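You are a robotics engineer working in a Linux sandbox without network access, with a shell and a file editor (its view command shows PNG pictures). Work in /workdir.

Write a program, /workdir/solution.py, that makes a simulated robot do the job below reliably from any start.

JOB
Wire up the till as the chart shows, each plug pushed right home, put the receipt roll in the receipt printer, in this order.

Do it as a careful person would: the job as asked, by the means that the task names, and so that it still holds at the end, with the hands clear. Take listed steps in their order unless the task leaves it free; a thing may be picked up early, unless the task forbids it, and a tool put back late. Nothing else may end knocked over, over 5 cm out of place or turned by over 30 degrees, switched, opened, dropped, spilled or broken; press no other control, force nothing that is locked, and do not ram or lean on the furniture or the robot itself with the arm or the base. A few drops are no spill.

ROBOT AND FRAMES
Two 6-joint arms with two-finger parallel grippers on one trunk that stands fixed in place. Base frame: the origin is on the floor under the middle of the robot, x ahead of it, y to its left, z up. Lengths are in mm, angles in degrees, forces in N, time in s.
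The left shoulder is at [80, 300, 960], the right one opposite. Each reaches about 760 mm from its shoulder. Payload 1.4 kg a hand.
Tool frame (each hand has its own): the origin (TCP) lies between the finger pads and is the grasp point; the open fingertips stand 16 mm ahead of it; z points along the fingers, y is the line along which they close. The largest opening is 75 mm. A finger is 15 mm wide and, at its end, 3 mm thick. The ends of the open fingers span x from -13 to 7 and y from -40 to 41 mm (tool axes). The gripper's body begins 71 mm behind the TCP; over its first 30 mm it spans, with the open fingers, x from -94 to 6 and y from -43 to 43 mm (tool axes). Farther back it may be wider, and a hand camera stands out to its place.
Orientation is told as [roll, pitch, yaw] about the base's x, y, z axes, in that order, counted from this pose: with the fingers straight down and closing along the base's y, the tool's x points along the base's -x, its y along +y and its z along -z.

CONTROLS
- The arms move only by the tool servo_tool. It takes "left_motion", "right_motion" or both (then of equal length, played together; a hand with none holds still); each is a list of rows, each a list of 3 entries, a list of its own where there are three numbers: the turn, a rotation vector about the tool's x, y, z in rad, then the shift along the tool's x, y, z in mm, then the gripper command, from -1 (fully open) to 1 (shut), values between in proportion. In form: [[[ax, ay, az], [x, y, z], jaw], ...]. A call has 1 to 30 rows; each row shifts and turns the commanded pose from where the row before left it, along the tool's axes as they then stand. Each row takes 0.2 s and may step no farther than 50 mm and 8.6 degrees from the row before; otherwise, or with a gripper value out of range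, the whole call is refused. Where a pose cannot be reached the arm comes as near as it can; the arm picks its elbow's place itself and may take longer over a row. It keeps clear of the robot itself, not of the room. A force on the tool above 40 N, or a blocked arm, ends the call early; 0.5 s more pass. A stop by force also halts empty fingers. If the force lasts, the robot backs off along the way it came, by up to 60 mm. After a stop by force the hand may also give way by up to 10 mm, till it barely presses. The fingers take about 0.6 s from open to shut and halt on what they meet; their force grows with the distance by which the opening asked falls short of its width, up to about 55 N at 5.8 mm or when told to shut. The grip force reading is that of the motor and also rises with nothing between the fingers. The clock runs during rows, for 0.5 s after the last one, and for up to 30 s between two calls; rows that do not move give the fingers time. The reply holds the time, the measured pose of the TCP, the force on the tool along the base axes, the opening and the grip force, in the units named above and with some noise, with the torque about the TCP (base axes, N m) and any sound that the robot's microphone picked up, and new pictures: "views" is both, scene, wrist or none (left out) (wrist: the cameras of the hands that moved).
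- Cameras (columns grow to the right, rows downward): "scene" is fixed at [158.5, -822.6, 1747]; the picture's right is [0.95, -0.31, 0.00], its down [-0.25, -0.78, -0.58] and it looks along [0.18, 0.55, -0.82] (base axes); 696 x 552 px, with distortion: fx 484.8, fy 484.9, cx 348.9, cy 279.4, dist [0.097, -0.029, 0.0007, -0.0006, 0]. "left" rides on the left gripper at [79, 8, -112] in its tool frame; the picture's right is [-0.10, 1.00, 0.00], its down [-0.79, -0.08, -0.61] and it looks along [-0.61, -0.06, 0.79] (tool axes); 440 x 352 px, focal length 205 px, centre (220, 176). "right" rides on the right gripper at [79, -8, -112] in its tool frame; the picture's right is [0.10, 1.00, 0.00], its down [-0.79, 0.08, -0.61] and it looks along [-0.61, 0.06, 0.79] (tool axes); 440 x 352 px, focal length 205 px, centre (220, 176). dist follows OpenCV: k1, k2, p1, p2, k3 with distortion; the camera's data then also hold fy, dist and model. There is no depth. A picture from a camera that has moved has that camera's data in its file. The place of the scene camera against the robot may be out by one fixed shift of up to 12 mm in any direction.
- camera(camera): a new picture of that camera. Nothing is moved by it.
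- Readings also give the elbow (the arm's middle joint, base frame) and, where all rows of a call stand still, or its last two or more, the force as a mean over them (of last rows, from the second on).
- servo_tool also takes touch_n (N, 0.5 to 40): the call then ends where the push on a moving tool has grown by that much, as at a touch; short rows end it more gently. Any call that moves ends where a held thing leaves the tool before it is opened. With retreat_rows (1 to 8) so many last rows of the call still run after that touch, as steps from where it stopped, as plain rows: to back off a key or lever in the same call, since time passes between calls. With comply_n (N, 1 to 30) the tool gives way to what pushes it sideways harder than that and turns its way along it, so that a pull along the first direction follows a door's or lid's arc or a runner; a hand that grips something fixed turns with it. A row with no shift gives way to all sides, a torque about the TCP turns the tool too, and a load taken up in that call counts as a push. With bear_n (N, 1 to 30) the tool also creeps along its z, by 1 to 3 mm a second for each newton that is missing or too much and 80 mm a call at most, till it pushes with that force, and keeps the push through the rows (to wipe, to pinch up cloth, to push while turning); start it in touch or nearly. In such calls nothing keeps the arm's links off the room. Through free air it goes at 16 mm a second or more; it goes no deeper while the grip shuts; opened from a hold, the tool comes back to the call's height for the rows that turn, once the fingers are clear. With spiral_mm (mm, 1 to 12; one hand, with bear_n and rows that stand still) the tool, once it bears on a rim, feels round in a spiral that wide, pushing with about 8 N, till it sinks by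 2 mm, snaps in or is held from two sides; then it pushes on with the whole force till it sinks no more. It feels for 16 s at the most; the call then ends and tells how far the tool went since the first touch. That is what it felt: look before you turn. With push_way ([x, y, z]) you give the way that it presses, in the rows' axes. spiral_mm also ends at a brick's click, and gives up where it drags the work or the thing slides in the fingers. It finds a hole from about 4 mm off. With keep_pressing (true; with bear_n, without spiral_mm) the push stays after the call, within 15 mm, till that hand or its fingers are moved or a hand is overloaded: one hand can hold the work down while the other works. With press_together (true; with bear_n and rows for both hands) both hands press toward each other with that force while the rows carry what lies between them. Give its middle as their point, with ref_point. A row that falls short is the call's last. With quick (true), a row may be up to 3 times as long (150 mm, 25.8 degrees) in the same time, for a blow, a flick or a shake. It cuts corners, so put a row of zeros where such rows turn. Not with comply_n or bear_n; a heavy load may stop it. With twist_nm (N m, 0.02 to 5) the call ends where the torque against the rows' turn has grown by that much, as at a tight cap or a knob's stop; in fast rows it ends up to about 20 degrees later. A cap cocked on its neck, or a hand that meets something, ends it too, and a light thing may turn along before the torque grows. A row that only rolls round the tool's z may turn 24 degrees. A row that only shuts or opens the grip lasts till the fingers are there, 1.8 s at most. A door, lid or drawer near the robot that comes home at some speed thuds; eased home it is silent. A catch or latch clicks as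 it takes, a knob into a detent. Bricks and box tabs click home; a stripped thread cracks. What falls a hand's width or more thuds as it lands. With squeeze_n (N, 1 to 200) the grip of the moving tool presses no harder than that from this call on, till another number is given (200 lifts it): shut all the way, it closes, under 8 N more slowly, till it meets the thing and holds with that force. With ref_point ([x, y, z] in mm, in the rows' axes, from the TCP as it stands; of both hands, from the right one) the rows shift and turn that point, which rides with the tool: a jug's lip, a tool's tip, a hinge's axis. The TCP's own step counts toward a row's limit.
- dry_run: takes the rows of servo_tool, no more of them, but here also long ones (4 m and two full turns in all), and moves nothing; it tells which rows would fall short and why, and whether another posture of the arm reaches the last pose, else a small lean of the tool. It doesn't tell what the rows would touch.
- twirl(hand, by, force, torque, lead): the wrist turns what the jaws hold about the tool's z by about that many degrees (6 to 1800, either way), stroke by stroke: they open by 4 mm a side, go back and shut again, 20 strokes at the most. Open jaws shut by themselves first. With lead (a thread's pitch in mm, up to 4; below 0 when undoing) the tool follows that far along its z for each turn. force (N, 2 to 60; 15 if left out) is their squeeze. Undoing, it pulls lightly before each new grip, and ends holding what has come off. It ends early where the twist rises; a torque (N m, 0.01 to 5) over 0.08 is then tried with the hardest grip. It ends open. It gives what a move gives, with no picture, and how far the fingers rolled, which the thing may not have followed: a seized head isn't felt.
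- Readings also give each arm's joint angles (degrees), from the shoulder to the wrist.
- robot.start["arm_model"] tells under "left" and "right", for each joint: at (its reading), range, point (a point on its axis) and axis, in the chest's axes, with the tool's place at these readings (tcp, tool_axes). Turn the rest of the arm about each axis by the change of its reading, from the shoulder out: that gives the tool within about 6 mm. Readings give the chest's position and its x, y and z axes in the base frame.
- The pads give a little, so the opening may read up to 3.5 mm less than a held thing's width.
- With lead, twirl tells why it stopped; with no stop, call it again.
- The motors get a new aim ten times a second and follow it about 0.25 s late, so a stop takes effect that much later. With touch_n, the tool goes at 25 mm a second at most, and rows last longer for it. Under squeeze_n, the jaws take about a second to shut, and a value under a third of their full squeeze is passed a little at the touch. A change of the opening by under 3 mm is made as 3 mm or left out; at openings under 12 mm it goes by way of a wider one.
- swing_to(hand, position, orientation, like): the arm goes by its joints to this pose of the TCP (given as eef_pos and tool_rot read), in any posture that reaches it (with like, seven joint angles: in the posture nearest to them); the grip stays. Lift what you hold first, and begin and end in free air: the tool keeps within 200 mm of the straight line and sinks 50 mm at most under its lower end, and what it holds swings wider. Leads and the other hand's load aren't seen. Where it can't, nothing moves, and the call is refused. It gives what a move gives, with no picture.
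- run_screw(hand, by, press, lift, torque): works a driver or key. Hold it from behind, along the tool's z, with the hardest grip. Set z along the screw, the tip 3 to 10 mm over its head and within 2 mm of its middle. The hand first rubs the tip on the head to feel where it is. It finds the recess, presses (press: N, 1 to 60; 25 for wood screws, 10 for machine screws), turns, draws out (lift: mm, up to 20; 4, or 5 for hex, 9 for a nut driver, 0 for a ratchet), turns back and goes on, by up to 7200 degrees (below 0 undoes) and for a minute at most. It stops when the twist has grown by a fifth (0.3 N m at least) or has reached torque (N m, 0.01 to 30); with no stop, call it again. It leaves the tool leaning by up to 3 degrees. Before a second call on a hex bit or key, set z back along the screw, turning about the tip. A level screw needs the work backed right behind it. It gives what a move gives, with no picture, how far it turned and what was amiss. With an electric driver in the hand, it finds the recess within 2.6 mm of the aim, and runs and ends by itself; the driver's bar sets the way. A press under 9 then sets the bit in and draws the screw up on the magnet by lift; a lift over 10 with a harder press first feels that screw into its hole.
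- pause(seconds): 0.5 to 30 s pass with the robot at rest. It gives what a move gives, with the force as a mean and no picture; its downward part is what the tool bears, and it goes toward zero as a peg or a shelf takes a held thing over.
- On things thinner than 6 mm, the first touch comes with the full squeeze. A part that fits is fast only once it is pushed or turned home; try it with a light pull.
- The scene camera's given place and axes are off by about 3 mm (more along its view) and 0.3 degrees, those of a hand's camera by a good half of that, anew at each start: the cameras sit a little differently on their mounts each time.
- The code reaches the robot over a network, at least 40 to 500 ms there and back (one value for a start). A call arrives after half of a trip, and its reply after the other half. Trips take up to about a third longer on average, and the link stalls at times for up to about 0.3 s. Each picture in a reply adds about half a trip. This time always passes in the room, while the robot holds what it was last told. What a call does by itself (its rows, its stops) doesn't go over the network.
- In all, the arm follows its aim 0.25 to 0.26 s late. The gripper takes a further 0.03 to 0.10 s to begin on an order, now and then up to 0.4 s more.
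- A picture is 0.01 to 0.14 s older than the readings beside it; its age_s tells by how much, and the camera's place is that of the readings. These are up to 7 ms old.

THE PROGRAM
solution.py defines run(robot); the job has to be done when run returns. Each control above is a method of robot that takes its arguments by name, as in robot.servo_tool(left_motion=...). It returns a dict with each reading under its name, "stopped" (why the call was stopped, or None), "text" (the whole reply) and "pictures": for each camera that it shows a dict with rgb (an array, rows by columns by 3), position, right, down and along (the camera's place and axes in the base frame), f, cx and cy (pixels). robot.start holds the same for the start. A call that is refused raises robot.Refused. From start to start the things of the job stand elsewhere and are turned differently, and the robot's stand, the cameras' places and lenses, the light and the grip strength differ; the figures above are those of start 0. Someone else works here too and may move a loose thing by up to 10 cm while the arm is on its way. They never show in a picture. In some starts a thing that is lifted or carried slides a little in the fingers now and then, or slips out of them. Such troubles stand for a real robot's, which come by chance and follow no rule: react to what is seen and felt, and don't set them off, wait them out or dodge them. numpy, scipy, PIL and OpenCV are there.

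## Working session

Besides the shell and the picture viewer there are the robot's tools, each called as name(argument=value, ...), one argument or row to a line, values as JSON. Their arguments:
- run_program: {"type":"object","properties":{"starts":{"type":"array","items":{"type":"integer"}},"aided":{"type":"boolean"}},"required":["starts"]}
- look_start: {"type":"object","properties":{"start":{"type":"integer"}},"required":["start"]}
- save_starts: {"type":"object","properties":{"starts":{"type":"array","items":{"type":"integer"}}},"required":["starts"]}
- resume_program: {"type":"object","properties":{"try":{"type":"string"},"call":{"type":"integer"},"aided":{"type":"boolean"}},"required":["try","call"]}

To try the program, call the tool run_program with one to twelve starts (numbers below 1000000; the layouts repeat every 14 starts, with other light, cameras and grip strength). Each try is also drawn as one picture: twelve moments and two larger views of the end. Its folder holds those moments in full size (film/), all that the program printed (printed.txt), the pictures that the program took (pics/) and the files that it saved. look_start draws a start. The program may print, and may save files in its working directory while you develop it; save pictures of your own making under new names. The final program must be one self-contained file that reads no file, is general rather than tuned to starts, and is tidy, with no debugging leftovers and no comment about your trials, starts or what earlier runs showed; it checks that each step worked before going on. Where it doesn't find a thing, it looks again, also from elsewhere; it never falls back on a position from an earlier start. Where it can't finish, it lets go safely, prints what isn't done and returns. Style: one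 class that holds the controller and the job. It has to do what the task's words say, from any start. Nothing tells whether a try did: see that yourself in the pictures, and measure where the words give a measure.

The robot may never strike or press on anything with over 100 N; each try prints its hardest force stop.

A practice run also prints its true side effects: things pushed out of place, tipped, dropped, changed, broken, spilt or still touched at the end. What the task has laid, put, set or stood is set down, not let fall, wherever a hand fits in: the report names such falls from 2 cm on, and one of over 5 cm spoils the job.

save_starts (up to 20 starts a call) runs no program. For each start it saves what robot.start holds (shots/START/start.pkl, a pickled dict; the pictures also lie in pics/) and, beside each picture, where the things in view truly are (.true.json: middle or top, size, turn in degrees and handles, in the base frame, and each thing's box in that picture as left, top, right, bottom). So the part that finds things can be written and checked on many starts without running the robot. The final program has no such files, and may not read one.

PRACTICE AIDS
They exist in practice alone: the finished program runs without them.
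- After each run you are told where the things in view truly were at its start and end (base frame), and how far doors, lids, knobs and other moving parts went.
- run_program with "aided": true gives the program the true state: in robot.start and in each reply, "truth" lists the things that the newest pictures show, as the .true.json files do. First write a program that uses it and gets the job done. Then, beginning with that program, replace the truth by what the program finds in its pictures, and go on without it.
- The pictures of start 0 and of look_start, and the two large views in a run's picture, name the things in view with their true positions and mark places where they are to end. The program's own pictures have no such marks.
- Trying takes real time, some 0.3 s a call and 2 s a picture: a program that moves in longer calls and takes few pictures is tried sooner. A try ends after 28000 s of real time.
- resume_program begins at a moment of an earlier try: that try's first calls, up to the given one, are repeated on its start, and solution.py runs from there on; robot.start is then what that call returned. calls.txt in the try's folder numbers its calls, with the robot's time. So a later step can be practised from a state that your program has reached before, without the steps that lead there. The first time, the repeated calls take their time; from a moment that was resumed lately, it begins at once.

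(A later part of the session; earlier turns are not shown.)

```bash
cd /workdir; sed -n 1,340p src/f_job.py
```

```text
    # ------------------------------------------------------------ finding the things

    def find_till(self):
        """Place the till roughly from whole pictures, then exactly from its sockets."""
        pictures = self.robot.start["pictures"]
        for _ in range(3):
            views = [make_view(pictures[name]) for name in ("left", "right", "scene")]
            for view, arm in zip(views, self.arms):
                self.mask_gripper(view, arm)
            for place in rough_places(views)[:2]:
                self.rough = self.till = place
                for arm in self.arms:
                    self.lock_on(arm)
                if self.fixes:
                    return
            pictures = {name: self.robot.camera(camera=name)["pictures"][name] for name in pictures}
        raise Setback("the till was not found")

    def lock_on(self, arm):
        """Look at the sockets from several sides, to learn how this arm truly stands to them."""
        middle = np.clip(0.6 * self.hand(arm)[1, 3] - 20, -200, 60)
        arm.opening, seen = 3, 0
        for x, aside, z, yaw, tilt in ((-130, 0, 175, 0, 30), (-100, -40, 115, -25, 40), (-100, 40, 115, 25, 40),
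                                       (-190, 0, 175, 0, 40), (-170, -100, 175, 15, 45), (-230, -60, 150, -10, 50)):
            pose = frame((x, middle + aside, z), hand_axes(yaw, tilt))
            if seen < 3 and (seen or z > 140) and self.reaches(arm, [pose]):
                try:
                    self.travel(arm, pose, z)
                    seen += self.look(arm).marks > 1
                except Setback:
                    continue
        arm.ready, arm.rest = seen > 1, arm.joints
        if self.fixes:
            self.park(arm)

    def arms_for(self, *points):
        """The arms that can work, each with the cost of using it at these points, the best first."""
        costs = [(sum(abs(carry(self.till, point)[1] - arm.points[0][1]) for point in points) / 60 + 2 * arm.parked, arm)
                 for arm in self.arms if arm.ready]
        return sorted(costs, key=lambda item: item[0])

    def look_at(self, point, yaw=0.0):
        """Look down on a point of the table and note what lies there."""
        for (tilt, ahead), (_, arm) in product(((0, 15), (20, 70), (40, 170)), self.arms_for(point)):
            for way in (yaw, self.bearing(arm, point)):
                place = np.r_[point[:2], 165] - euler(yaw=way)[:, 0] * ahead
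                pose = frame(np.minimum(place, [-110, 400, 165]), hand_axes(way, tilt))
                if pose[0, 3] > place[0] - 35 and self.clearances(arm, [pose], 3)[0] > 20 and self.reaches(arm, [pose]):
                    self.turn_to(arm)
                    arm.opening = 3
                    self.travel(arm, pose)
                    return self.note_table(self.look(arm))

    def note_table(self, view):
        """Bring the list of loose plugs, the roll's place and the map of litter up to date."""
        roll = spot_roll(view)
        if roll and (self.roll is None or roll.share > 0.6):
            self.roll = SimpleNamespace(kind="roll", pose=roll.pose)
        plugged = [plug for plug in self.plugs if plug.socket]
        covered = [carry(plug.pose, parts_of(plug.kind)[0] * [1.5, 1, 1]) for plug in plugged]
        if self.roll:
            covered.append(carry(self.roll.pose, parts_of("roll")[0] * 1.15))
        shown, paints, found = read_table(view, covered)
        loose = [SimpleNamespace(kind=colour, pose=fit.pose, socket=None, share=fit.share, fresh=True)
                 for colour, fit in found]
        for plug in self.plugs:
            around = carry(plug.pose, lattice([-20, 0, 20], [-12, 12], [0])[:, :, 0])
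            if not (plug.socket or sample(shown.astype(np.float32), grid_cells(around)).min() > 0.5):
                plug.share *= 0.9
                loose.append(plug)
        self.plugs = plugged
        for plug in sorted(loose, key=lambda plug: -plug.share):
            alike = [other for other in self.plugs if other.kind == plug.kind]
            if len(alike) < 2 and all(other.socket or distance(other.pose, plug.pose) > 25 for other in alike):
                self.plugs.append(plug)
        for colour, paint in paints.items():
            self.litter[colour][shown] = paint[shown]

    def search(self, found, near=None):
        """Look over the table from one place after another until found() holds."""
        places = [(-130, 280, 0), (-130, -20, 0), (-130, -280, 0), (-130, -500, 0), (-90, 400, -20),
                  (-190, 130, 20), (-70, 130, -20), (-190, -380, -20), (-70, -150, 20), (-60, -570, 25)]
        for x, y, yaw in places if near is None else sorted(places, key=lambda place: abs(place[1] - near[1])):
            if found():
                break
            self.look_at(np.array([x, y, 0.0]), yaw)
        return found()

    def review(self, plug):
        """Look at a plug again that may have moved; True if that was needed."""
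        if plug.fresh:
            return False
        plug.fresh = True
        self.look_at(plug.pose[:3, 3])
        return True

    def loose_ends(self, colour):
        return [plug for plug in self.plugs if plug.kind == colour and not plug.socket]

    def under_loop(self, point):
        """How much a point is under a lead that hangs between two sockets, from 0 to 1."""
        ends = Counter(plug.kind for plug in self.plugs if plug.socket)
        apart = min([box_distance(point, *loop_of(colour)) for colour in ends if ends[colour] == 2], default=np.inf)
        return np.clip(1 - apart / 55, 0, 1)

    # ------------------------------------------------------------ choosing how to take a plug

    def litter_at(self, plug, pose, xs, ys):
        """How much of these points round a plug's pose is covered by other leads."""
        cells = grid_cells(carry(lying(plug.kind, *pose[:2, 3], heading(pose)), lattice(xs, ys, [0])[:, :, 0]))
        return np.max([sample(paint, cells) for colour, paint in self.litter.items() if colour != plug.kind], 0).mean()

    def grips(self, plug, pose, arm, options):
        """Those of the options (cost, grip) that this arm can use on a plug at this pose, the best first."""
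        (width, height), boxes, rated = girth(plug.kind, pose), self.obstacles(arm), []
        others = np.array([other.pose[:3, 3] for other in self.plugs if other is not plug] + [BAY])
        for cost, grip in options:
            hand, xs = grip_pose(plug.kind, pose, grip), grip.slide + np.r_[-6:13:3]
            beside = np.linspace(width / 2 + 2, (width + grip.room) / 2 + 5, 6)
            cost += self.litter_at(plug, pose, xs, np.r_[-beside, beside]) * (30 if grip.lift > 3 else 100)
            cost += self.litter_at(plug, pose, xs, [-4, 0, 4]) * 60
            cost += 12 * (np.linalg.norm(others - (hand @ arm.mount)[:3, 3], axis=1).min() < 45)
            highest = grip.lift + (width + grip.room / 2) * abs(hand[:3, 1] @ pose[:3, 1 + (not on_side(pose))])
            cost += 3 * max(0, highest + 5 - height)
            cost += 40 * self.under_loop(pose[:3, 3]) + 10 * self.under_loop((hand @ arm.mount)[:3, 3])
            rated.append((cost + 4 * self.boldness * self.dice.random(), grip, hand))
        for cost, grip, hand in sorted(rated, key=lambda item: item[0]):
            way = [hand, shifted(hand, [0, 0, 30]), self.hover(hand)]
            if self.clearances(arm, way, width + grip.room, boxes=boxes).min() > 4 and self.reaches(arm, way):
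                yield cost, grip

    @staticmethod
    def hover(hand):
        """The pose from which the hand comes down to a grip: above and behind it, and off the devices' faces."""
        return shifted(hand, hand[:3, 0] * [27, 27, 0] + [-np.clip(hand[0, 3] + 60, 0, 25), 0, 70])

    def can_seat(self, arm, socket, in_hand):
        """Whether this arm can push a plug home that it holds like this."""
        colour = SOCKETS[socket][0]
        way = [seated(socket, *depth) @ inverse(in_hand) for depth in ((PLUG[colour][4],), (-10, (0, 25)), (-40, sighting_offset(socket)))]
        joints = self.joints_for(arm, way[0])
        if joints is None or not self.reaches(arm, way, joints):
            return False
        pushing = joints + self.give(arm, joints, 24 * AHEAD)
        return (((arm.limits[0] + SPARE[0] - 6 < pushing) & (pushing < arm.limits[1])).all()
                and self.clearances(arm, way, PLUG[colour][1]).min() > 4)

    def plan_grip(self, plug, pose, socket):
        """The best (cost, arm, grip) to take a plug at this pose straight to a socket, or None."""
        if on_side(pose):
            return None
        roll, plans = roll_of(pose) * (abs(roll_of(pose)) > 17), []
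        holds = [Grip(tilt, roll, 0, 0, slide, 0) for tilt in (43, 48.5, 35) for slide in (-3, -7, 1)]
        leans = roll + np.array([0, 9, -9] + [-np.copysign(16, roll)] * int(abs(roll) > 20))
        for arm_cost, arm in self.arms_for(pose[:3, 3], SOCKETS[socket][1]):
            if plans and arm_cost > plans[0][0]:
                break
            options = [(abs(hold.tilt - 43) / 2 + abs(hold.slide + 3) / 2 + abs(lean - 0.65 * roll) / 2 + abs(skew) / 4
                        + abs(22 - abs(lean) / 2 - room) / 5 + 2 * lift + 6 * bool(lean), hold._replace(lean=lean, skew=skew, room=room, lift=lift))
                       for hold in holds if self.can_seat(arm, socket, clamped(grip_pose(plug.kind, pose, hold), pose))
                       for lean, skew, room, lift in product(leans, (0, 12, -12), (22, 12), (0, 4.5))]
            plans += [(arm_cost + cost, arm, grip) for cost, grip in islice(self.grips(plug, pose, arm, options), 1)]
        return min(plans, key=lambda plan: plan[0], default=None)

    def anchor(self, plug):
        """Where a plug's lead is fast, if its other end is in a socket."""
        return next((carry(other.pose, (-27, 0, 0)) for other in self.plugs
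                     if other.kind == plug.kind and other.socket and other is not plug), None)

    def free_places(self, plug, near):
        """Poses on the open table, near this one, to which a plug's lead lets it go, the best first.

        A lead that is fast at its other end twists the less, the straighter it runs."""
        rated, anchor = [], self.anchor(plug)
        xs = np.unique(np.clip(near[0, 3] + np.array([-100, -50, -25, 0, 25, 50, 100]), -195, -70))
        for x, aside, turning in product(xs, np.r_[-210:211:30], np.r_[-120:121:30]):
            place = lying(plug.kind, x, near[1, 3] + aside, heading(near) + turning)
            cost = distance(place, near) / 10 + abs(turning) / 8
            if anchor is not None:
                way = carry(place, (-27, 0, 0)) - anchor
                if np.linalg.norm(way) > LEAD_LENGTH - 25:
                    continue
                cost += (LEAD_LENGTH - way @ place[:3, 0]) / (5 if on_side(plug.pose) else 15)
            cost += 150 * self.litter_at(plug, place, np.r_[-24:31:6], np.r_[-24:25:4])
            cost += 40 * self.under_loop(place[:3, 3])
            rated.append((cost, place))
        return [place for _, place in sorted(rated, key=lambda item: item[0])]

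    def landing(self, arm, kind, in_hand, place, roll):
        """The hand's pose that sets a plug down at a place with this roll, or None if the arm cannot do that."""
        hand, width = place @ frame(axes=euler(roll)) @ inverse(in_hand), PLUG[kind][1]
        corners = np.vstack([carry(in_hand, parts_of(kind)[0]), *finger_corners(width)])
        hand = shifted(hand, [0, 0, -carry(hand, corners)[:, 2].min()])
        way = [hand, shifted(hand, [0, 0, 25] - 30 * hand[:3, 2])]
        if (self.under_loop(carry(hand, (-10, 0, -90))) < 0.8 and self.clearances(arm, way, width + 4).min() > 2
                and self.reaches(arm, way)):
            return hand

    def plan_shift(self, plug, socket):
        """How to move a plug to a place from where it can be taken for a socket: (arm, grip, place, roll), or None.

        A plug that lies on its side is set down tipped so far that it falls flat."""
        roll, rolls, tilts = roll_of(plug.pose), [0], (35, 20, 0)
        if on_side(plug.pose):
            roll, rolls, tilts = roll - np.copysign(90, roll), np.copysign([35, 145], roll), (0,)
        options = [(abs(grip.tilt - 20) / 10 + abs(grip.lean * np.cos(np.radians(grip.skew)) - 0.7 * roll) / 3
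                    + abs((grip.skew + 90) % 180 - 90) / 5 + (22 - grip.room) / 5 + grip.lift / 2, grip)
                   for grip in map(Grip._make, product(tilts, (0, 10, -10, 18, -18, 26, -26, 34, -34),
                                                       (0, 20, -20, 180, 160, 200), (22, 12), (0,), (0, 4.5)))]
        ways = sorted(((arm_cost + cost, arm, grip) for arm_cost, arm in self.arms_for(plug.pose[:3, 3])
                       for cost, grip in islice(self.grips(plug, plug.pose, arm, options), 12)), key=lambda way: way[0])
        for place in self.free_places(plug, plug.pose)[:250] if ways else []:
            for roll, (_, arm, grip) in product(rolls, ways):
                if self.landing(arm, plug.kind, clamped(grip_pose(plug.kind, plug.pose, grip), plug.pose), place, roll) is not None:
                    plan = self.plan_grip(plug, place, socket)
                    if plan and (self.boldness or is_plain(plan[2])):
                        return arm, grip, place, roll
                    break

    # ------------------------------------------------------------ taking and laying down

    def lose(self, plug):
        """Forget a plug that is not where it was, and look for it there."""
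        self.plugs = [other for other in self.plugs if other is not plug]
        self.look_at(plug.pose[:3, 3])
        raise Setback(f"a {plug.kind} plug is not where it was")

    def close_in(self, arm, plug, grip):
        """Bring the open fingers round a plug on the table, looking as they come nearer."""
        def above(height):
            return shifted(grip_pose(plug.kind, plug.pose, grip), [0, 0, height])

        self.travel(arm, self.hover(above(0)), 130)
        fit = fit_lying(self.look(arm), plug.pose, plug.kind, (0, 30, -30), ((0, 0), (6, 0), (-6, 0), (0, 6), (0, -6)))
        if fit.share < 0.45:
            self.lose(plug)
        planned, plug.pose, plug.fresh = plug.pose, fit.pose, True
        if distance(fit.pose, planned) > 12 or (fit.pose[:3, 0] @ planned[:3, 0] < 0.96):
            raise Setback(f"a {plug.kind} plug has moved")
        if abs(roll_of(fit.pose) - roll_of(planned)) % 165 > 15 or abs(fit.pose[2, 0] - planned[2, 0]) > 0.15:
            raise Setback(f"a {plug.kind} plug lies tipped")
        self.follow(arm, [above(28)], 15)
        self.settle(arm, above(20), DOWN, 3, 2)
        fit = fit_outline(self.look(arm), plug.pose, plug.kind, spread(1.5, 2, 1.5, 0.5, 0.5, 2), (6, 3, 2, 1.5))
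        if fit.share < 0.15:
            self.lose(plug)
        if fit.share > 0.4:
            plug.pose = fit.pose
        self.settle(arm, above(0), DOWN, 1.8, 3, beyond=0 if grip.lift else 2.5)

    def pick(self, arm, plug, grip, squarely=True):
        """Grip a plug; the fingers' opening tells whether they have it, and by which faces."""
        self.turn_to(arm)
        arm.opening = girth(plug.kind, plug.pose)[0] + grip.room
        self.close_in(arm, plug, grip)
        self.set_jaws(arm, 0, squeeze_n=200)
        width, height = girth(plug.kind, plug.pose)
        if abs(arm.width + 1 - width) > 1:
            plug.fresh = abs(arm.width + 1 - height) < 0.7
            if plug.fresh:
                plug.pose = lying(plug.kind, *plug.pose[:2, 3], heading(plug.pose), roll_of(plug.pose) + 90)
            if squarely or plug.fresh or not min(width, height) - 2 < arm.width < np.hypot(width, height) - 1:
                raise Setback(f"the fingers missed a {plug.kind} plug")
        self.note_grip(arm, plug)

    def note_grip(self, arm, thing):
        thing.gripped = inverse(nudged(arm.mount, self.errors[arm.errors][9:])) @ clamped(self.hand(arm), thing.pose)
        arm.held, thing.in_camera, thing.width, thing.share = thing, thing.gripped, arm.width, 0.0
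        for plug in self.plugs:
            plug.fresh = False

    def slack_pull(self, arm):
        """The shift toward its other end that keeps the held plug's lead slack as it is lifted."""
        anchor = self.anchor(arm.held)
        way = np.zeros(3) if anchor is None else (anchor - self.hand(arm)[:3, 3]) * [1, 1, 0]
        return way * max(0, 1 - 0.77 * LEAD_LENGTH / max(np.linalg.norm(way), 1))

    def lay_down(self, arm, places, roll):
        """Set the held plug down at the first of these places that the arm can reach."""
        for place in places:
            hand = self.landing(arm, arm.held.kind, self.in_hand(arm), place, roll)
            if hand is not None:
                self.travel(arm, shifted(hand, [0, 0, 22]), 45, self.slack_pull(arm))
                self.follow(arm, [shifted(hand, DOWN)], 8)
                return self.let_go(arm)
        raise Setback(f"there is no place for a {arm.held.kind} plug")

    def let_go(self, arm, room=14):
        """Open the fingers a little and draw the hand away, backward and, as far as the arm reaches, up."""
        thing, hand = arm.held, self.hand(arm)
        if thing and thing.kind != "roll" and not thing.socket:
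            thing.pose = hand @ self.in_hand(arm)
        arm.held = None
        self.set_jaws(arm, min(FULL_OPENING, max(arm.opening, arm.width + room)))
        back = shifted(hand, [0, 0, 8] - 25 * hand[:3, 2])
        for way in [back, shifted(back, [0, 0, 30])], [back], [shifted(hand, [-30, 0, 12])]:
            if self.joints_for(arm, way[-1], arm.joints, 2) is not None:
                return self.follow(arm, way, 12)

    def shift(self, plugs, socket):
        """Move one of these plugs to where it can be taken better; False if there is no way to."""
        for plug in plugs:
            plan = self.plan_shift(plug, socket)
            if plan and not self.review(plug):
                arm, grip, place, roll = plan
                self.pick(arm, plug, grip, squarely=False)
                self.lay_down(arm, [place], roll)
            if plan:
                return True
        return False

    def laying_way(self, arm, socket, place):
        """The hand's poses that lift the held lead clear and lay it from this place toward a socket, or None.

        A plug that could come to rest on its narrow side is toppled over its broad one, then dragged into line."""
        def holding(x, y, z, yaw, pitch):
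            return frame((x, y, z), euler(0, pitch, yaw)) @ frame((72, 0, 0)) @ inverse(self.in_hand(arm))

        hand, (x, y), side = self.hand(arm), place[:2, 3], np.sign(heading(place))
        end, (_, width, height, _, _) = SOCKETS[socket][1][1] + side * 25, PLUG[arm.held.kind]
        for above, yaw, pitch, share in product((35, 10), -side * np.array([45, 20, 0]), (-20, -40), (0, 0.5, 1)):
            if height < width < 1.3 * height:
                foot = np.array([max(x, -150), y + side * 55])
                stops = [(*foot, HANGING + above), (*foot, HANGING), (*foot + euler(yaw=yaw)[:2, 0] * 60, 280),
                         (x + 20, y + 0.27 * (end - y), 235)]
            else:
                stops = [(x, y + side * 20, HANGING + above), (x, y + side * 20, HANGING), (x, y + 0.27 * (end - y), 250)]
            lifting = min(hand[1, 3] + share * (y - hand[1, 3]) / 2, 290)
            hands = [shifted(hand, [-10, 0, 100]),
                     holding(np.clip(hand[0, 3], -170, -130), lifting, HANGING + above, share * yaw, pitch),
                     *(holding(*stop, yaw, pitch) for stop in stops),
                     holding(x, y + 0.65 * (end - y), 165, yaw, pitch / 2), holding(x / 2 - 75, end, 100, yaw, 0)]
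            way = [pose for a, b in zip([hand] + hands, hands) for pose in between(a, b, 40, 8)]
            if all(self.reaches(arm, [pose]) for pose in hands[2:0:-1]) and self.reaches(arm, way, arm.joints):
                clearances = self.clearances(arm, way, arm.width)
                if clearances[:3].min() > -2 and clearances[3:].min() > 12:
                    return hands

    def lay_out(self, arm, socket):
        """Lift a loose lead clear of the others and lay it so that its far end is easy to take next."""
```

```bash
cd /workdir; sed -n 340,670p src/f_job.py
```

```text
        """Lift a loose lead clear of the others and lay it so that its far end is easy to take next."""
        plug, goal = arm.held, SOCKETS[socket][1][1]
        far = SimpleNamespace(kind=plug.kind, socket=None, share=0.5, fresh=False)
        second = next(name for name in SOCKETS if name != socket and SOCKETS[name][0] == plug.kind)
        self.plugs = [other for other in self.plugs if other.kind != plug.kind or other is plug]
        rated = []
        for side, x, slack in product((1, -1), (-135, -155, -110, -175), (0, 50, 100)):
            place = lying(plug.kind, x, goal + side * (325 + 0.55 * x - slack), side * 90)
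            cost = (abs(x + 135) / 8 + slack / 2 + 150 * self.litter_at(far, place, np.r_[-40:41:8], np.r_[-24:25:4])
                    + 60 * self.under_loop(place[:3, 3]) + 15 * (side * (SOCKETS[second][1][1] - goal) < 0))
            rated.append((cost, place))
        for _, far.pose in sorted(rated, key=lambda item: item[0]):
            way = self.plan_grip(far, far.pose, second) and self.laying_way(arm, socket, far.pose)
            if way:
                self.plugs.append(far)
                arm.parked = False
                self.follow(arm, way[:3], 25)
                self.drive(arm, [], still=12)  # the lead stops swinging
                return self.follow(arm, way[3:], 18)

    # ------------------------------------------------------------ plugging in

    def nose(self, arm):
        """Where the tip of the held plug's nose is."""
        length, _, _, _, nose = PLUG[arm.held.kind]
        return carry(self.hand(arm) @ self.in_hand(arm), (length / 2 + nose, 0, 0))

    def seating(self, arm, socket, depth, offset=(0, 0)):
        """The hand's pose with the held plug's nose so deep in a socket."""
        return seated(socket, depth, offset) @ inverse(self.in_hand(arm))

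    def plug_in(self, arm, socket):
        """Carry the held plug to a socket, line it up by sight and push it home."""
        plug, binds = arm.held, 0
        before = self.seating(arm, socket, -40, sighting_offset(socket))
        self.travel(arm, before, max(SOCKETS[socket][1][2] + 25, 95), self.slack_pull(arm))
        for offset in ((0, 0.5), (0, 0.5), (1.2, 1.5), (-1.2, -0.5), (-1.2, 1.5), (1.2, -0.5)):
            plug.share = 0.0
            self.look(arm)
            self.settle(arm, self.seating(arm, socket, -12, (0, -2)), AHEAD, 3, 2)
            self.look(arm)
            self.settle(arm, self.seating(arm, socket, -4, offset), AHEAD, 2, 2)
            self.look(arm)
            self.settle(arm, self.seating(arm, socket, 0, offset), AHEAD, 1.3, 5, beyond=3.5, force=3)
            touch = self.nose(arm)[0]
            if self.push_home(arm, socket, offset):
                return
            if self.nose(arm)[0] < touch + 1.5:
                ray = plug.gripped[:3, 3] / np.linalg.norm(plug.gripped[:3, 3])
                plug.gripped = shifted(plug.gripped, -0.7 * self.nose(arm)[0] * ray)
            else:
                binds += 1
            self.draw_back(arm)
            self.follow(arm, [before], 12)
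            if binds == 2:
                break
        raise Setback(f"a {plug.kind} plug did not go into the {socket} socket")

    def push_home(self, arm, socket, offset=(0, 0)):
        """Push with growing force until the plug snaps in, and let go; False if it stands on the socket's rim."""
        plug, first = arm.held, self.nose(arm)[0]
        for force in PUSHES:
            self.press(arm, self.seating(arm, socket, self.nose(arm)[0] + 2.5, offset), force)
            if self.reply["text"].rfind("snap") > self.reply["text"].rfind("pop"):
                plug.socket, plug.pose = socket, seated(socket, PLUG[plug.kind][4])
                self.let_go(arm)
                self.in_doubt |= self.inspect(plug, self.look(arm)) > HOME_WITHIN
                return True
            depth, *aside = self.nose(arm) - SOCKETS[socket][1]
            if np.hypot(*aside) > 4.5 or (force[0] > 20 and depth < first + 1.5):
                break
        return False

    def draw_back(self, arm):
        """Pull the held plug off the devices' faces, no harder than needed."""
        for force in (2, 5, 9, 14, 20, 26):
            if self.nose(arm)[0] > -4:
                self.press(arm, shifted(self.hand(arm), -6 * AHEAD), -force * AHEAD)

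    def inspect(self, plug, view):
        """How far a plug stands out of its socket in this view; infinite if it is not seen there."""
        home = seated(plug.socket, PLUG[plug.kind][4])
        fit = best_fit(fit_outline(view, shifted(home, -out * AHEAD), plug.kind, spread(2.5, 0.7, 0.5, 1, 1.5, 1.5), (4, 2.5, 1.5))
                       for out in (0, 4, 8))
        return home[0, 3] - fit.pose[0, 3] if fit.share > 0.4 else np.inf

    def stands_out(self, plug):
        """How far a plug stands out of its socket; if it seems to, it is looked at from other sides too."""
        outs = []
        for (_, arm), yaw in product(self.arms_for(plug.pose[:3, 3]), (0, 25, -25, 45)):
            pose = frame(plug.pose[:3, 3] + euler(yaw=yaw) @ [-60, 0, 0] + [0, 0, 85], hand_axes(yaw, 25))
            if self.clearances(arm, [pose], 50)[0] > 12 and self.reaches(arm, [pose]):
                self.turn_to(arm)
                arm.opening = 50
                self.travel(arm, pose, 160)
                outs.append(self.inspect(plug, self.look(arm)))
                if outs[-1] < HOME_WITHIN or len(outs) == 3:
                    break
        return min(outs, default=0)

    def take_seated(self, plug):
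        """Grip a plug that sits in a socket; gives the arm that has it."""
        known, socket, plug.socket = self.plugs, plug.socket, None
        try:
            plan = self.plan_grip(plug, plug.pose, socket)
            if not plan:
                raise Setback(f"the plug in the {socket} socket cannot be gripped")
            self.pick(plan[1], plug, plan[2])
        except Setback:
            self.plugs, plug.socket, plug.pose = known, socket, seated(socket, PLUG[plug.kind][4])
            raise
        return plan[1]

    def check_plugs(self):
        """Look at every plug that should be home; push in one that stands out, and forget one that is gone."""
        for plug in sorted((plug for plug in self.plugs if plug.socket), key=lambda plug: -plug.pose[1, 3]):
            out, socket = self.stands_out(plug), plug.socket
            if out == np.inf:
                self.plugs = [other for other in self.plugs if other is not plug]
            elif out > HOME_WITHIN:
                plug.pose = shifted(plug.pose, -out * AHEAD)
                arm = self.take_seated(plug)
                if not self.push_home(arm, socket):
                    self.draw_back(arm)
                    self.plug_in(arm, socket)
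        self.in_doubt = False

    def lay_anew(self, plug):
        """Pull out a lead whose free end cannot be had, lay it out afresh and plug it in again."""
        socket, arm = plug.socket, self.take_seated(plug)
        self.draw_back(arm)
        self.follow(arm, [self.seating(arm, socket, -25)], 10)
        self.lay_out(arm, socket)
        self.plug_in(arm, socket)

    # ------------------------------------------------------------ the wiring, step by step

    def open_sockets(self):
        """The sockets that still lack a plug, in the order to serve them."""
        return [socket for socket in ORDER if all(plug.socket != socket for plug in self.plugs)]

    def advance(self, socket):
        """Bring a loose plug to a socket, or nearer to that; False if none can be had."""
        plans = [(self.plan_grip(plug, plug.pose, socket), plug) for plug in self.loose_ends(SOCKETS[socket][0])]
        plans.sort(key=lambda item: item[0][0] if item[0] else 50 + 40 * self.under_loop(item[1].pose[:3, 3]))
        plan, plug = plans[0]
        if self.review(plug):
            return True
        if not (plan and (is_plain(plan[2]) or self.boldness)) and self.shift([plug for _, plug in plans], socket):
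            self.setbacks[socket] += 0.5
            return True
        if plan:
            _, arm, grip = plan
            self.pick(arm, plug, grip)
            if self.anchor(plug) is None:
                self.lay_out(arm, socket)
            self.plug_in(arm, socket)
        return bool(plan)

    def work_on(self, socket):
        """Take the next step toward having a plug in this socket."""
        colour, place, _ = SOCKETS[socket]
        fast = [plug for plug in self.plugs if plug.kind == colour and plug.socket]
        stuck = fast and self.setbacks[socket] > 5 * (1 + self.setbacks[colour])
        if stuck or not (self.search(lambda: self.loose_ends(colour), place) and self.advance(socket)):
            self.plugs = [plug for plug in self.plugs if plug.socket or plug.kind != colour]
            if not fast:
                raise Setback(f"no {colour} plug is within reach")
            self.setbacks.update([colour, socket])
            self.lay_anew(fast[0])

    def attempt(self, name, step, *arguments):
        """Try a step; after each setback, its choices are varied more boldly."""
        self.boldness = min(int(self.setbacks[name]), 3)
        try:
            step(*arguments)
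        except (Setback, np.linalg.LinAlgError) as setback:
            self.setbacks[name] += 1
            self.recover(setback)

    def recover(self, setback):
        """After a setback, leave the hands empty and off the table."""
        print(f"Setback: {setback}.")
        for arm in self.arms:
            for _ in range(4):
                with suppress(Setback):
                    self.unload(arm)
                    break

    def unload(self, arm):
        """Set down what is still in a hand."""
        thing = arm.held
        if thing and arm.width < 2.5:
            thing.pose, arm.held = shifted(thing.pose, (self.hand(arm) - thing.pose)[:3, 3] * [1, 1, 0]), None
            self.roll = None if thing is self.roll else self.roll
        if not arm.held:
            if self.hand(arm)[2, 3] < 60:
                self.let_go(arm)
            return
        thing.width = arm.width
        if thing is self.roll:
            self.set_roll_down(arm, thing.pose)
        else:
            self.draw_back(arm)
            anchored = self.anchor(thing) is not None and thing.pose[2, 3] < 25
            places = self.free_places(thing, thing.pose if anchored else self.hand(arm) @ self.in_hand(arm))
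            self.lay_down(arm, places, 90 * (abs(self.in_hand(arm)[1, 1]) < 0.7))

    def wire_up(self):
        """Serve the sockets one by one; the plugs are checked at the end, and when one may have come out."""
        checked = False
        while True:
            sockets = [socket for socket in self.open_sockets() if self.setbacks[socket] < PATIENCE]
            if (self.in_doubt or not (sockets or checked)) and self.setbacks["check"] < PATIENCE:
                self.in_doubt = checked = True
                self.attempt("check", self.check_plugs)
            elif sockets:
                checked = False
                self.setbacks[sockets[0]] += 0.1
                self.attempt(sockets[0], self.work_on, sockets[0])
            else:
                return

    # ------------------------------------------------------------ the roll

    def roll_landing(self, arm, in_hand, place):
        """The hand's pose that lays the roll at a place, or None if the arm cannot do that."""
        for skew, tilt in product((0, 180), (22, 35, 10, 45, 0)):
            axes = hand_axes(heading(place) + skew, tilt)
            hand = frame(place[:3, 3] - axes @ in_hand[:3, 3], axes)
            if self.reaches(arm, [hand, shifted(hand, [0, 0, 80])]):
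                return hand

    def plan_roll_grip(self):
        """The arm and the grip with which to take the roll by its end faces."""
        pose = self.roll.pose
        for (_, arm), skew, tilt in product(self.arms_for(pose[:3, 3], BAY), (0, 180), (22, 35, 10, 0)):
            grip = Grip(tilt, 0, skew, FULL_OPENING - ROLL_WIDTH, 0, 5)
            hand = grip_pose("roll", pose, grip)
            if (self.clearances(arm, [hand], FULL_OPENING, boxes=self.obstacles(arm)[:-1])[0] > 3
                    and self.reaches(arm, [hand, self.hover(hand)])
                    and self.roll_landing(arm, clamped(hand, pose), frame(BAY)) is not None):
                return arm, grip
        self.roll = None
        raise Setback("the roll lies out of reach")

    def take_roll(self):
        """Grip the roll, after a look that tells whether it is still there; gives the arm that has it."""
        roll, (arm, grip) = self.roll, self.plan_roll_grip()
        self.turn_to(arm)
        arm.opening = FULL_OPENING
        self.travel(arm, self.hover(grip_pose("roll", roll.pose, grip)), 140)
        for height in (35, 0):
            view, self.roll = self.look(arm), None
            fit = fit_outline(view, roll.pose, "roll", spread(5, 5, 2, 0.5, 0.5, 6), (9, 5, 3, 2))
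            if fit.share < 0.4 or distance(fit.pose, roll.pose) > 15:
                self.note_table(view)
                raise Setback("the roll is not where it was")
            self.roll, roll.pose = roll, fit.pose
            self.follow(arm, [shifted(grip_pose("roll", roll.pose, grip), [0, 0, height + 10])], 12)
            self.settle(arm, shifted(grip_pose("roll", roll.pose, grip), [0, 0, height]), DOWN, 3, 2)
        self.set_jaws(arm, 0, squeeze_n=25)
        if abs(arm.width - ROLL_WIDTH) > 5:
            self.roll = None
            raise Setback("the fingers missed the roll")
        self.note_grip(arm, roll)
        return arm

    def set_roll_down(self, arm, place):
        """Carry the held roll over a place, lower it until it lies there, and let go."""
        def landing(height):
            hand = self.roll_landing(arm, self.in_hand(arm), place)
            if hand is None:
                raise Setback("the roll's place is out of reach")
            return shifted(hand, [0, 0, height])

        self.travel(arm, landing(55), 125)
        self.look(arm)
        self.settle(arm, landing(45), DOWN, 3, 3)
        self.look(arm)
        self.follow(arm, [landing(10)], 10)
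        self.follow(arm, [landing(-4)], 4)
        self.let_go(arm, 10)

    def check_bay(self):
        """Look whether the roll lies in the printer."""
        for (_, arm), tilt in product(self.arms_for(BAY), (22, 35, 45)):
            pose = frame(BAY + [-15, 0, 75], hand_axes(0, tilt))
            if self.reaches(arm, [pose]):
                self.turn_to(arm)
                arm.opening = FULL_OPENING
                self.travel(arm, pose, 135)
                view = self.look(arm)
                fit = best_fit(fit_outline(view, frame(BAY + [x, 0, 0]), "roll", spread(5, 8, 2, 0.5, 0.5, 8), (9, 5, 3, 2))
                               for x in (0, -10, 10))
                if fit.share > 0.45 and (abs(fit.pose[:3, 3] - BAY) < [20, 30, 12]).all():
                    self.roll_loaded = True
                    return
        self.roll = None
        raise Setback("the roll is not in the printer")

    def load_roll(self):
        if self.search(lambda: self.roll, BAY):
            self.set_roll_down(self.take_roll(), frame(BAY))
        self.check_bay()

    # ------------------------------------------------------------ the whole job

    def run(self):
        self.attempt("till", self.find_till)
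        if any(arm.ready for arm in self.arms):
            self.attempt("search", self.search, lambda: len(self.plugs) == len(SOCKETS))
            self.wire_up()
            while not (self.open_sockets() or self.roll_loaded) and self.setbacks["roll"] < PATIENCE:
                self.attempt("roll", self.load_roll)
            if self.in_doubt:
                self.wire_up()
            for arm in self.arms * 2:
                self.attempt("park", self.park, arm)
        undone = [f"no plug is home in the {socket} socket" for socket in self.open_sockets()]
        undone += [] if self.roll_loaded else ["the roll is not in the printer"]
        print("Not done: " + "; ".join(undone) + "." if undone else "The till is wired up and the roll is in the printer.")


def run(robot):
    TillJob(robot).run()
```

```bash
cd /workdir; cat src/d_plugs.py; cat dev/dbg.py | head -150
```

```text
# ---------------------------------------------------------------- plugs and the roll in pictures

# How each paint differs from the table in log(red / green) and log(blue / green).
HUE = {"white": (0.145, -0.16), "yellow": (0.43, -2.0), "red": (1.7, -0.22),
       "green": (-0.95, -0.95), "blue": (-0.55, 0.55)}
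# Weights of red, green and blue that make a plug stand out from the table, the fingers and the devices.
TINT = {"yellow": (0.3, 0.7, -1), "red": (1, -0.9, -0.1), "green": (-0.6, 1, -0.5), "blue": (-1, -0.6, 1)}
TABLE_GRID = lattice(np.r_[-270:70:1.5], np.r_[-700:500:1.5], [7])[:, :, 0]

# A thing's pose, the share of its outline that the picture bears out, and the pose's covariance.
Fit = namedtuple("Fit", "pose share covariance")


def parts_of(kind):
    """The corners of a thing's body and, for a plug, those of its nose."""
    if kind == "roll":
        return [shape_of(kind)[0]]
    length, width, height, _, nose = PLUG[kind]
    corners = lattice(*[[-0.5, 0.5]] * 3).reshape(-1, 3)
    return [corners * [length, width, height], corners * [nose, *HOLE[kind]] + [(length + nose) / 2, 0, 0]]


def grid_cells(points):
    """The points as pixels of a map over TABLE_GRID."""
    return (points[..., 1::-1] - TABLE_GRID[0, 0, 1::-1]) / 1.5


def in_sight(view, points):
    shown = (sample(view.free, project(view, points)) > 0.99) & (carry(inverse(view.pose), points)[..., 2] > 60)
    boxes = [(np.subtract(low, 3), np.add(high, 3)) for low, high, _ in DEVICES.values()]
    shown[shown] = ~hidden(points[shown], view.pose[:3, 3], boxes)
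    return shown


def hues(view):
    log = np.log(blurred(view.image, 0.7) + 4)
    return log[..., ::2] - log[..., 1:2]


def table_hue(view):
    """The table's hue in this view, or None if it shows too little of it from above."""
    points = TABLE_GRID[40:160:5, 70:-40:5]
    way = view.pose[:3, 3] - points
    seen = sample(hues(view), project(view, points))[in_sight(view, points) & (way[..., 2] > np.hypot(*way.T[:2]).T)]
    return np.median(seen, 0) if len(seen) > 500 else None


def paint_in(view, colour):
    """How much each pixel looks like this paint, from 0 to 1."""
    hue, way = hues(view) - view.table, np.array(HUE[colour])
    if colour == "white":
        level = cv2.medianBlur(view.image[..., 0].astype(np.uint8), 101) + 4.0
        paint = (np.clip(2.2 - 12 * np.linalg.norm(hue - way, axis=2), 0, 1)
                 * np.clip(3 * blurred(view.image[..., 0], 0.7) / level - 2.6, 0, 1))
    else:
        along, across = hue @ way / (way @ way), hue @ [way[1], -way[0]] / (way @ way)
        paint = np.clip(4 * along - 1, 0, 1) * np.clip(4 - 7 * abs(across) / np.maximum(along, 0.1), 0, 1)
    return (paint * view.free).astype(np.float32)


def plug_blobs(paint, colour):
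    """Rough poses of the plugs in a map of one paint over TABLE_GRID."""
    _, width, height, _, _ = PLUG[colour]
    thick = blurred(paint, 2.7)
    peaks = (thick == cv2.dilate(thick, np.ones((15, 15)))) & (thick > 0.55)
    parts = [(lattice(np.r_[-12:13:4], [-4, 0, 4], [0]), 1.0), (lattice([-19, -22, -25], [0], [0]), 0.4),
             (lattice(np.r_[-24:25:8], [-width / 2 - 7, width / 2 + 7], [0]), -1.0),
             (lattice([-23, 23], [-6, 6], [0]), -0.4), (lattice([23, 29, 33], [0], [0]), -0.3)]
    points = np.vstack([part.reshape(-1, 3) for part, _ in parts])
    weights = np.concatenate([np.full(part[..., 0].size, weight / part[..., 0].size) for part, weight in parts])
    yaws = np.r_[0:360:10]
    turned = np.array([points @ euler(yaw=yaw).T for yaw in yaws])
    found = []
    for peak in TABLE_GRID[peaks][np.argsort(-thick[peaks])[:10]]:
        centres = (peak + lattice(np.r_[-8:9:2], np.r_[-8:9:2], [0])).reshape(-1, 3)
        cells = grid_cells(centres[:, None, None] + turned).reshape(-1, len(points), 2)
        scores = (sample(paint, cells) @ weights).reshape(len(centres), -1)
        i, j = np.unravel_index(scores.argmax(), scores.shape)
        if scores[i, j] > 0.6 and all(np.linalg.norm(centres[i] - pose[:3, 3]) > 12 for pose in found):
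            found.append(frame((*centres[i, :2], height / 2), euler(yaw=yaws[j])))
    return found


def shape_of(thing):
    """The corners of a plug's or the roll's core, the radius that rounds them, and the balls of a plug's sleeve."""
    if thing == "roll":
        rim = np.array([euler(pitch=angle)[0] * (ROLL_RADIUS - 0.5) for angle in range(0, 360, 15)])
        return np.vstack([rim + [0, side * (ROLL_WIDTH / 2 - 0.5), 0] for side in (1, -1)]), 0.5, np.zeros((0, 4))
    length, width, height, radius, _ = PLUG[thing]
    corners = lattice(*[[-1, 1]] * 3).reshape(-1, 3) * (np.array([length, width, height]) / 2 - radius)
    return corners, radius, np.linspace((-length / 2, 0, 0, 4), (-length / 2 - SLEEVE, 0, 0, 3), 9)


def outline_of(view, pose, thing):
    """Points of a thing's core, the picture's directions from them to its outline, and how far out that lies."""
    corners, radius, sleeve = shape_of(thing)
    pixels = project(view, carry(pose, corners)).astype(np.float32)
    hull = cv2.convexHull(pixels, returnPoints=False).ravel()
    scale = view.focal[0] / max(carry(inverse(view.pose), pose[:3, 3])[2], 30)
    balls, outline = project(view, carry(pose, sleeve[:, :3])), []

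    def square_to(way):
        return np.array([way[1], -way[0]]) / max(np.linalg.norm(way), 1e-6)

    for a, b in zip(hull, np.roll(hull, -1)):
        out = square_to(pixels[b] - pixels[a])
        out *= np.sign(out @ (pixels[a] - pixels.mean(0)))
        count = int(np.linalg.norm(pixels[b] - pixels[a]) / 1.5)
        for share in (np.arange(count) + 0.5) / max(count, 1):
            edge = pixels[a] + share * (pixels[b] - pixels[a]) + out * radius * scale
            if (np.linalg.norm(edge - balls, axis=1) > sleeve[:, 3] * scale + 1.5).all():
                outline.append([*(corners[a] + share * (corners[b] - corners[a])), *out, radius])
    for (*point, girth), pixel in zip(sleeve[1:-1], balls[1:-1]):
        for out in np.outer((1, -1), square_to(balls[-1] - balls[0])):
            if cv2.pointPolygonTest(pixels[hull], tuple(pixel + out * girth * scale), True) < -2 - radius * scale:
                outline.append([*point, *out, girth])
    points, outs, radii = np.split(np.reshape(outline, (-1, 6)), [3, 5], axis=1)
    return points, outs, radii[:, 0]


def signal_of(view, thing):
    """A grey picture in which this thing is bright, and what lies around it is near or under zero."""
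    if thing == "roll":
        palest = view.image.min(2)
        return blurred(palest - 0.7 * np.median(palest[:GRIPPER_ROW]), 0.8)
    red, blue = np.exp(view.table)
    return blurred(view.image @ TINT.get(thing, (0.3, 0.7, -(0.3 * red + 0.7) / blue)), 0.6)


def fit_outline(view, guess, thing, covariance, reaches=(5, 3, 2, 1.5)):
    """Lay a thing's outline on the picture, from a guess with this covariance in the thing's own axes."""
    signal = signal_of(view, thing)
    step, trust = np.zeros(6), np.linalg.inv(covariance)

    def posed(change):
        return guess @ nudged(np.eye(4), change)

    def outline(change):
        placed = carry(posed(change), points)
        depth = np.maximum(carry(inverse(view.pose), placed)[:, 2], 30)
        return project(view, placed) + outs * (radii * view.focal[0] / depth)[:, None]

    for reach in reaches:
        points, outs, radii = outline_of(view, posed(step), thing)
        if len(points) < 12:
            return Fit(guess, 0.0, covariance)
        lines = outline(step)[:, None] + np.arange(-reach - 2.5, reach + 2.51, 0.5)[:, None] * outs[:, None]
        profile, each = sample(signal, lines), np.arange(len(points))
        fall = profile[:, 2:-6] - profile[:, 6:-2]
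        edginess = fall * np.clip(1 - np.maximum(profile[:, 8:], 0) / np.maximum(profile[:, :-8], 1), 0, 1)
        at = edginess[:, 1:-1].argmax(1) + 1
        for _ in range(2):
            at = np.clip(at + np.argmax([fall[each, at + k] for k in (-1, 0, 1)], 0) - 1, 1, fall.shape[1] - 2)
        a, b, c = (fall[each, at + k] for k in (-1, 0, 1))
        exact = np.clip(0.5 * (a - c) / np.minimum(a - 2 * b + c, -1e-6), -1, 1)
        edges = lines[each, at + 4] + outs * 0.5 * exact[:, None]
        found = ((sample(view.free, lines).min(1) > 0.5)
                 & (edginess[each, at] > max(3, 0.25 * np.percentile(edginess.max(1), 70))))
        for _ in range(4):
            miss = ((edges - outline(step)) * outs).sum(1)
            slope = np.transpose([((edges - outline(step + e / 100)) * outs).sum(1) - miss for e in np.eye(6)]) * 100
            weighted = slope.T * found / (1 + (miss / (0.3 * reach)) ** 2) / 0.8 ** 2
            covariance = np.linalg.inv(weighted @ slope + trust)
            step = step - covariance @ (weighted @ miss + trust @ step)
    return Fit(posed(step), np.mean(found & (abs(miss) < 0.67 * reaches[-1])), covariance)


def best_fit(fits):
    return max(fits, key=lambda fit: fit.share)


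def fit_lying(view, guess, colour, turns, shifts=((0, 0),)):
    """Fit a plug that lies on the table near a guess, starting from these further rolls and these shifts of it.

    Its lead may hold it tipped or with its tail up; if it is nearly level, it is taken to lie flat."""
    fits = []
    for turning, shift in product(turns, shifts):
        start = lying(colour, *guess[:2, 3] + euler(yaw=heading(guess))[:2, :2] @ shift, heading(guess), roll_of(guess) + turning)
        if guess[2, 3] > 25:
            start[2, 3] = guess[2, 3]
        level = np.kron(np.eye(2), euler(roll_of(guess) + turning))
        fit = fit_outline(view, start, colour, level.T @ spread(5, 5, 2.5, 12, 6, 8) @ level, (7, 4, 2.5, 1.5))
        fits.append((fit.share - 0.13 * bool(turning), fit))
    pose, share, covariance = max(fits, key=lambda item: item[0])[1]
    roll, pitch, yaw = Rotation.from_matrix(pose[:3, :3]).as_euler("xyz", degrees=True)
    symmetry = 90 if PLUG[colour][1] == PLUG[colour][2] else 180
    roll = (roll + symmetry / 2) % symmetry - symmetry / 2
    return Fit(frame(pose[:3, 3], euler(roll * (abs(roll) > 10), pitch * (abs(pitch) > 5), yaw)), share, covariance)


def spot_roll(view):
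    """The fit of the roll on the table or on its cradle, or None."""
    points = TABLE_GRID[::2, ::2] + [0, 0, 20]
    paint = blurred(sample(paint_in(view, "white"), project(view, points)) * in_sight(view, points), 4)
    if paint.max() < 0.6:
        return None
    place = points.reshape(-1, 3)[paint.argmax()]
    fit = best_fit(fit_outline(view, frame(place, euler(yaw=yaw)), "roll", spread(12, 12, 2.5, 0.5, 0.5, 15), (12, 7, 4, 2.5))
                   for yaw in range(-90, 90, 30))
    return fit if fit.share > 0.45 else None


def read_table(view, covered):
    """What a view shows of the table, leaving out the bodies whose corners are given.

    Gives where it is in sight, the map of each paint, and the plugs as (colour, fit)."""
    mask = np.ones_like(view.free)
    for corners in covered:
        if carry(inverse(view.pose), corners)[:, 2].min() > 30:
            cover(mask, project(view, corners), 4)
    pixels = project(view, TABLE_GRID)
    shown = in_sight(view, TABLE_GRID) & (sample(mask, pixels) > 0.99)
    paints = {colour: sample(paint_in(view, colour), pixels) * shown for colour in PAINT}
    plugs = [(colour, fit_lying(view, guess, colour, (0, 90))) for colour in PAINT for guess in plug_blobs(paints[colour], colour)]
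    return shown, paints, [(colour, fit) for colour, fit in plugs if fit.share > 0.5]


# ======================================================== development only
import pickle as _pk, time as _time, traceback as _tb
np.set_printoptions(precision=1,suppress=True,linewidth=220)
_LOG=[]; _F=open('dbg.txt','a',buffering=1); _N=[0]
def _s(a):
    if isinstance(a,(float,np.floating)): return '%.2f'%a
    if isinstance(a,np.ndarray): return '['+' '.join('%.1f'%x for x in a.ravel())+']'
    return str(a)
def say(*a): print('%4d'%_N[0],*map(_s,a),file=_F)
class Rec:
    def __init__(s,robot): s._r=robot; s.start=robot.start; s.Refused=robot.Refused; _LOG.append(('start',{},robot.start))
    def __getattr__(s,n):
        def f(**k):
            r=getattr(s._r,n)(**k); _N[0]+=1; _LOG.append((n,k,{a:b for a,b in r.items() if a!='pictures'}))
            extra=[l for l in r['text'].split('\n') if not l.startswith(('left_','right_','chest','time','stops so far','picture','{','left joints','right joints','head'))]
            if extra and n!='camera': say('!!',extra)
            return r
        return f
def pose6(T): return np.r_[T[:3,3],Rotation.from_matrix(T[:3,:3]).as_euler('xyz',degrees=True)].round(1)
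def hand6(T): return pose6(T@frame(axes=FINGERS_DOWN))
def p3(T): return '(%.0f %.0f %.0f / %.0f)'%(*T[:3,3],heading(T))
def dump(): _pk.dump(_LOG,open('log.pkl','wb'))
def wrap(name,before=None,after=None):
    old=getattr(TillJob,name)
    def f(self,*a,**k):
        x=before(self,*a,**k) if before else None; r=old(self,*a,**k)
        if after: after(self,r,x,*a,**k)
        return r
    setattr(TillJob,name,f)
def _after_look(self,v,before,arm,*a,**k):
    h=arm.held
    say('  look',arm.name[0],'marks',v.marks,hand6(v.hand),'corr',difference(v.hand,before)[:3],*(('held',_best[0],pose6(frame(axes=hand_axes(0,47))@self.in_hand(arm))) if h else ()))
    _LOG.append(('view',dict(arm=arm.name,n=_N[0],pose=v.pose,hand=v.hand,mount=v.mount,marks=v.marks,joints=arm.joints,width=arm.width,travel=arm.travel,till=self.till,nominal=arm.mount,table=v.table,
        fix=(self.fixes[-1].pose,self.fixes[-1].noise) if v.marks else None,held=h and (h.kind,h.in_camera,h.gripped),plugs=[(p.kind,p.pose,p.socket) for p in self.plugs],roll=self.roll and self.roll.pose),self.reply))
wrap('look',lambda s,arm,*a,**k:s.hand(arm),_after_look)
wrap('drive',lambda s,arm,*a,**k:(arm.joints,arm.aim),lambda s,r,x,arm,aims,*a,**k:_LOG.append(('drive',dict(n=_N[0],arm=arm.name,q0=x[0],a0=x[1],q=arm.joints,a=arm.aim,rows=len(aims)),None)))
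def p4(T): return p3(T)+('R%.0f'%roll_of(T) if abs(roll_of(T))>3 else '')+('P%.0f'%np.degrees(-T[2,0]) if abs(T[2,0])>.06 else '')
def g4(g): return '(t%g l%.0f k%g r%g s%g u%g)'%tuple(g)
wrap('note_table',None,lambda s,*a:say('  table',*['%s%s%.1f%s'%(p.kind[0],p4(p.pose),p.share,'' if p.fresh else '?') for p in s.plugs if not p.socket],'roll',s.roll and p3(s.roll.pose)))
_cur=[None]
wrap('attempt',lambda s,name,*a:_cur.__setitem__(0,name))
wrap('plan_shift',None,lambda s,r,*a:say('SHIFT',r and p3(r[2]),r and r[3]))
wrap('laying_way',None,lambda s,r,x,arm,so,place:r and say('LAY',p3(place),pose6(r[2]@s.in_hand(arm)).round().astype(int).tolist()[2:]))
def _state(s): _pk.dump({k:v for k,v in vars(s).items() if k not in('robot','reply')},open('state_%d.pkl'%_N[0],'wb'))
wrap('recover',lambda s,why:(_state(s),say('SETBACK',_cur[0],':',why,[a.width for a in s.arms])))
wrap('pick',lambda s,arm,plug,grip,**k:say('WORK',_cur[0],':',arm.name[0],plug.kind,p4(plug.pose),g4(grip)),lambda s,r,x,arm,thing,grip,**k:say('  picked w',arm.width,'prior',pose6(frame(axes=hand_axes(0,47))@s.in_hand(arm))))
_sock=[None]
def _nose(s,arm): return s.nose(arm)-SOCKETS[_sock[0]][1]
wrap('push_home',lambda s,arm,socket,*a:(_sock.__setitem__(0,socket),say('  aligned',_nose(s,arm))),lambda s,r,x,arm,socket,*a:say('HOME' if r else 'MISSED',socket))
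wrap('press',None,lambda s,r,x,arm,goal,force:say('  press',int(force[0]),_nose(s,arm)) if arm.held and _sock[0] else 0)
_fo=fit_outline; _best=[0]
def best_fit(fits):
    r=max(fits,key=lambda f:f.share); _best[0]=r.share; return r
wrap('inspect',None,lambda s,r,x,plug,view:say('  out',plug.socket,r,_best[0]))
def run(robot):
    j=TillJob(Rec(robot)); t=_time.time()
    try: (experiment if 'experiment' in globals() else TillJob.run)(j)
    except BaseException: say(_tb.format_exc()); raise
    finally: say('END',j.reply['time'],'real %.0f'%(_time.time()-t),'cpu %.0f'%_time.process_time(),{k:int(v) for k,v in j.setbacks.items() if v>=1}); dump()
wrap('check_bay',None,lambda s,r,x:say('BAY ok',_best[0]))
wrap('take_roll',lambda s:say('WORK roll',p3(s.roll.pose)),lambda s,r,x:say('  picked w',r.width))
_print=print
def print(*a,**k):
    if k or not str(a[0]).startswith('Setback'): _print(*a,**k)
```

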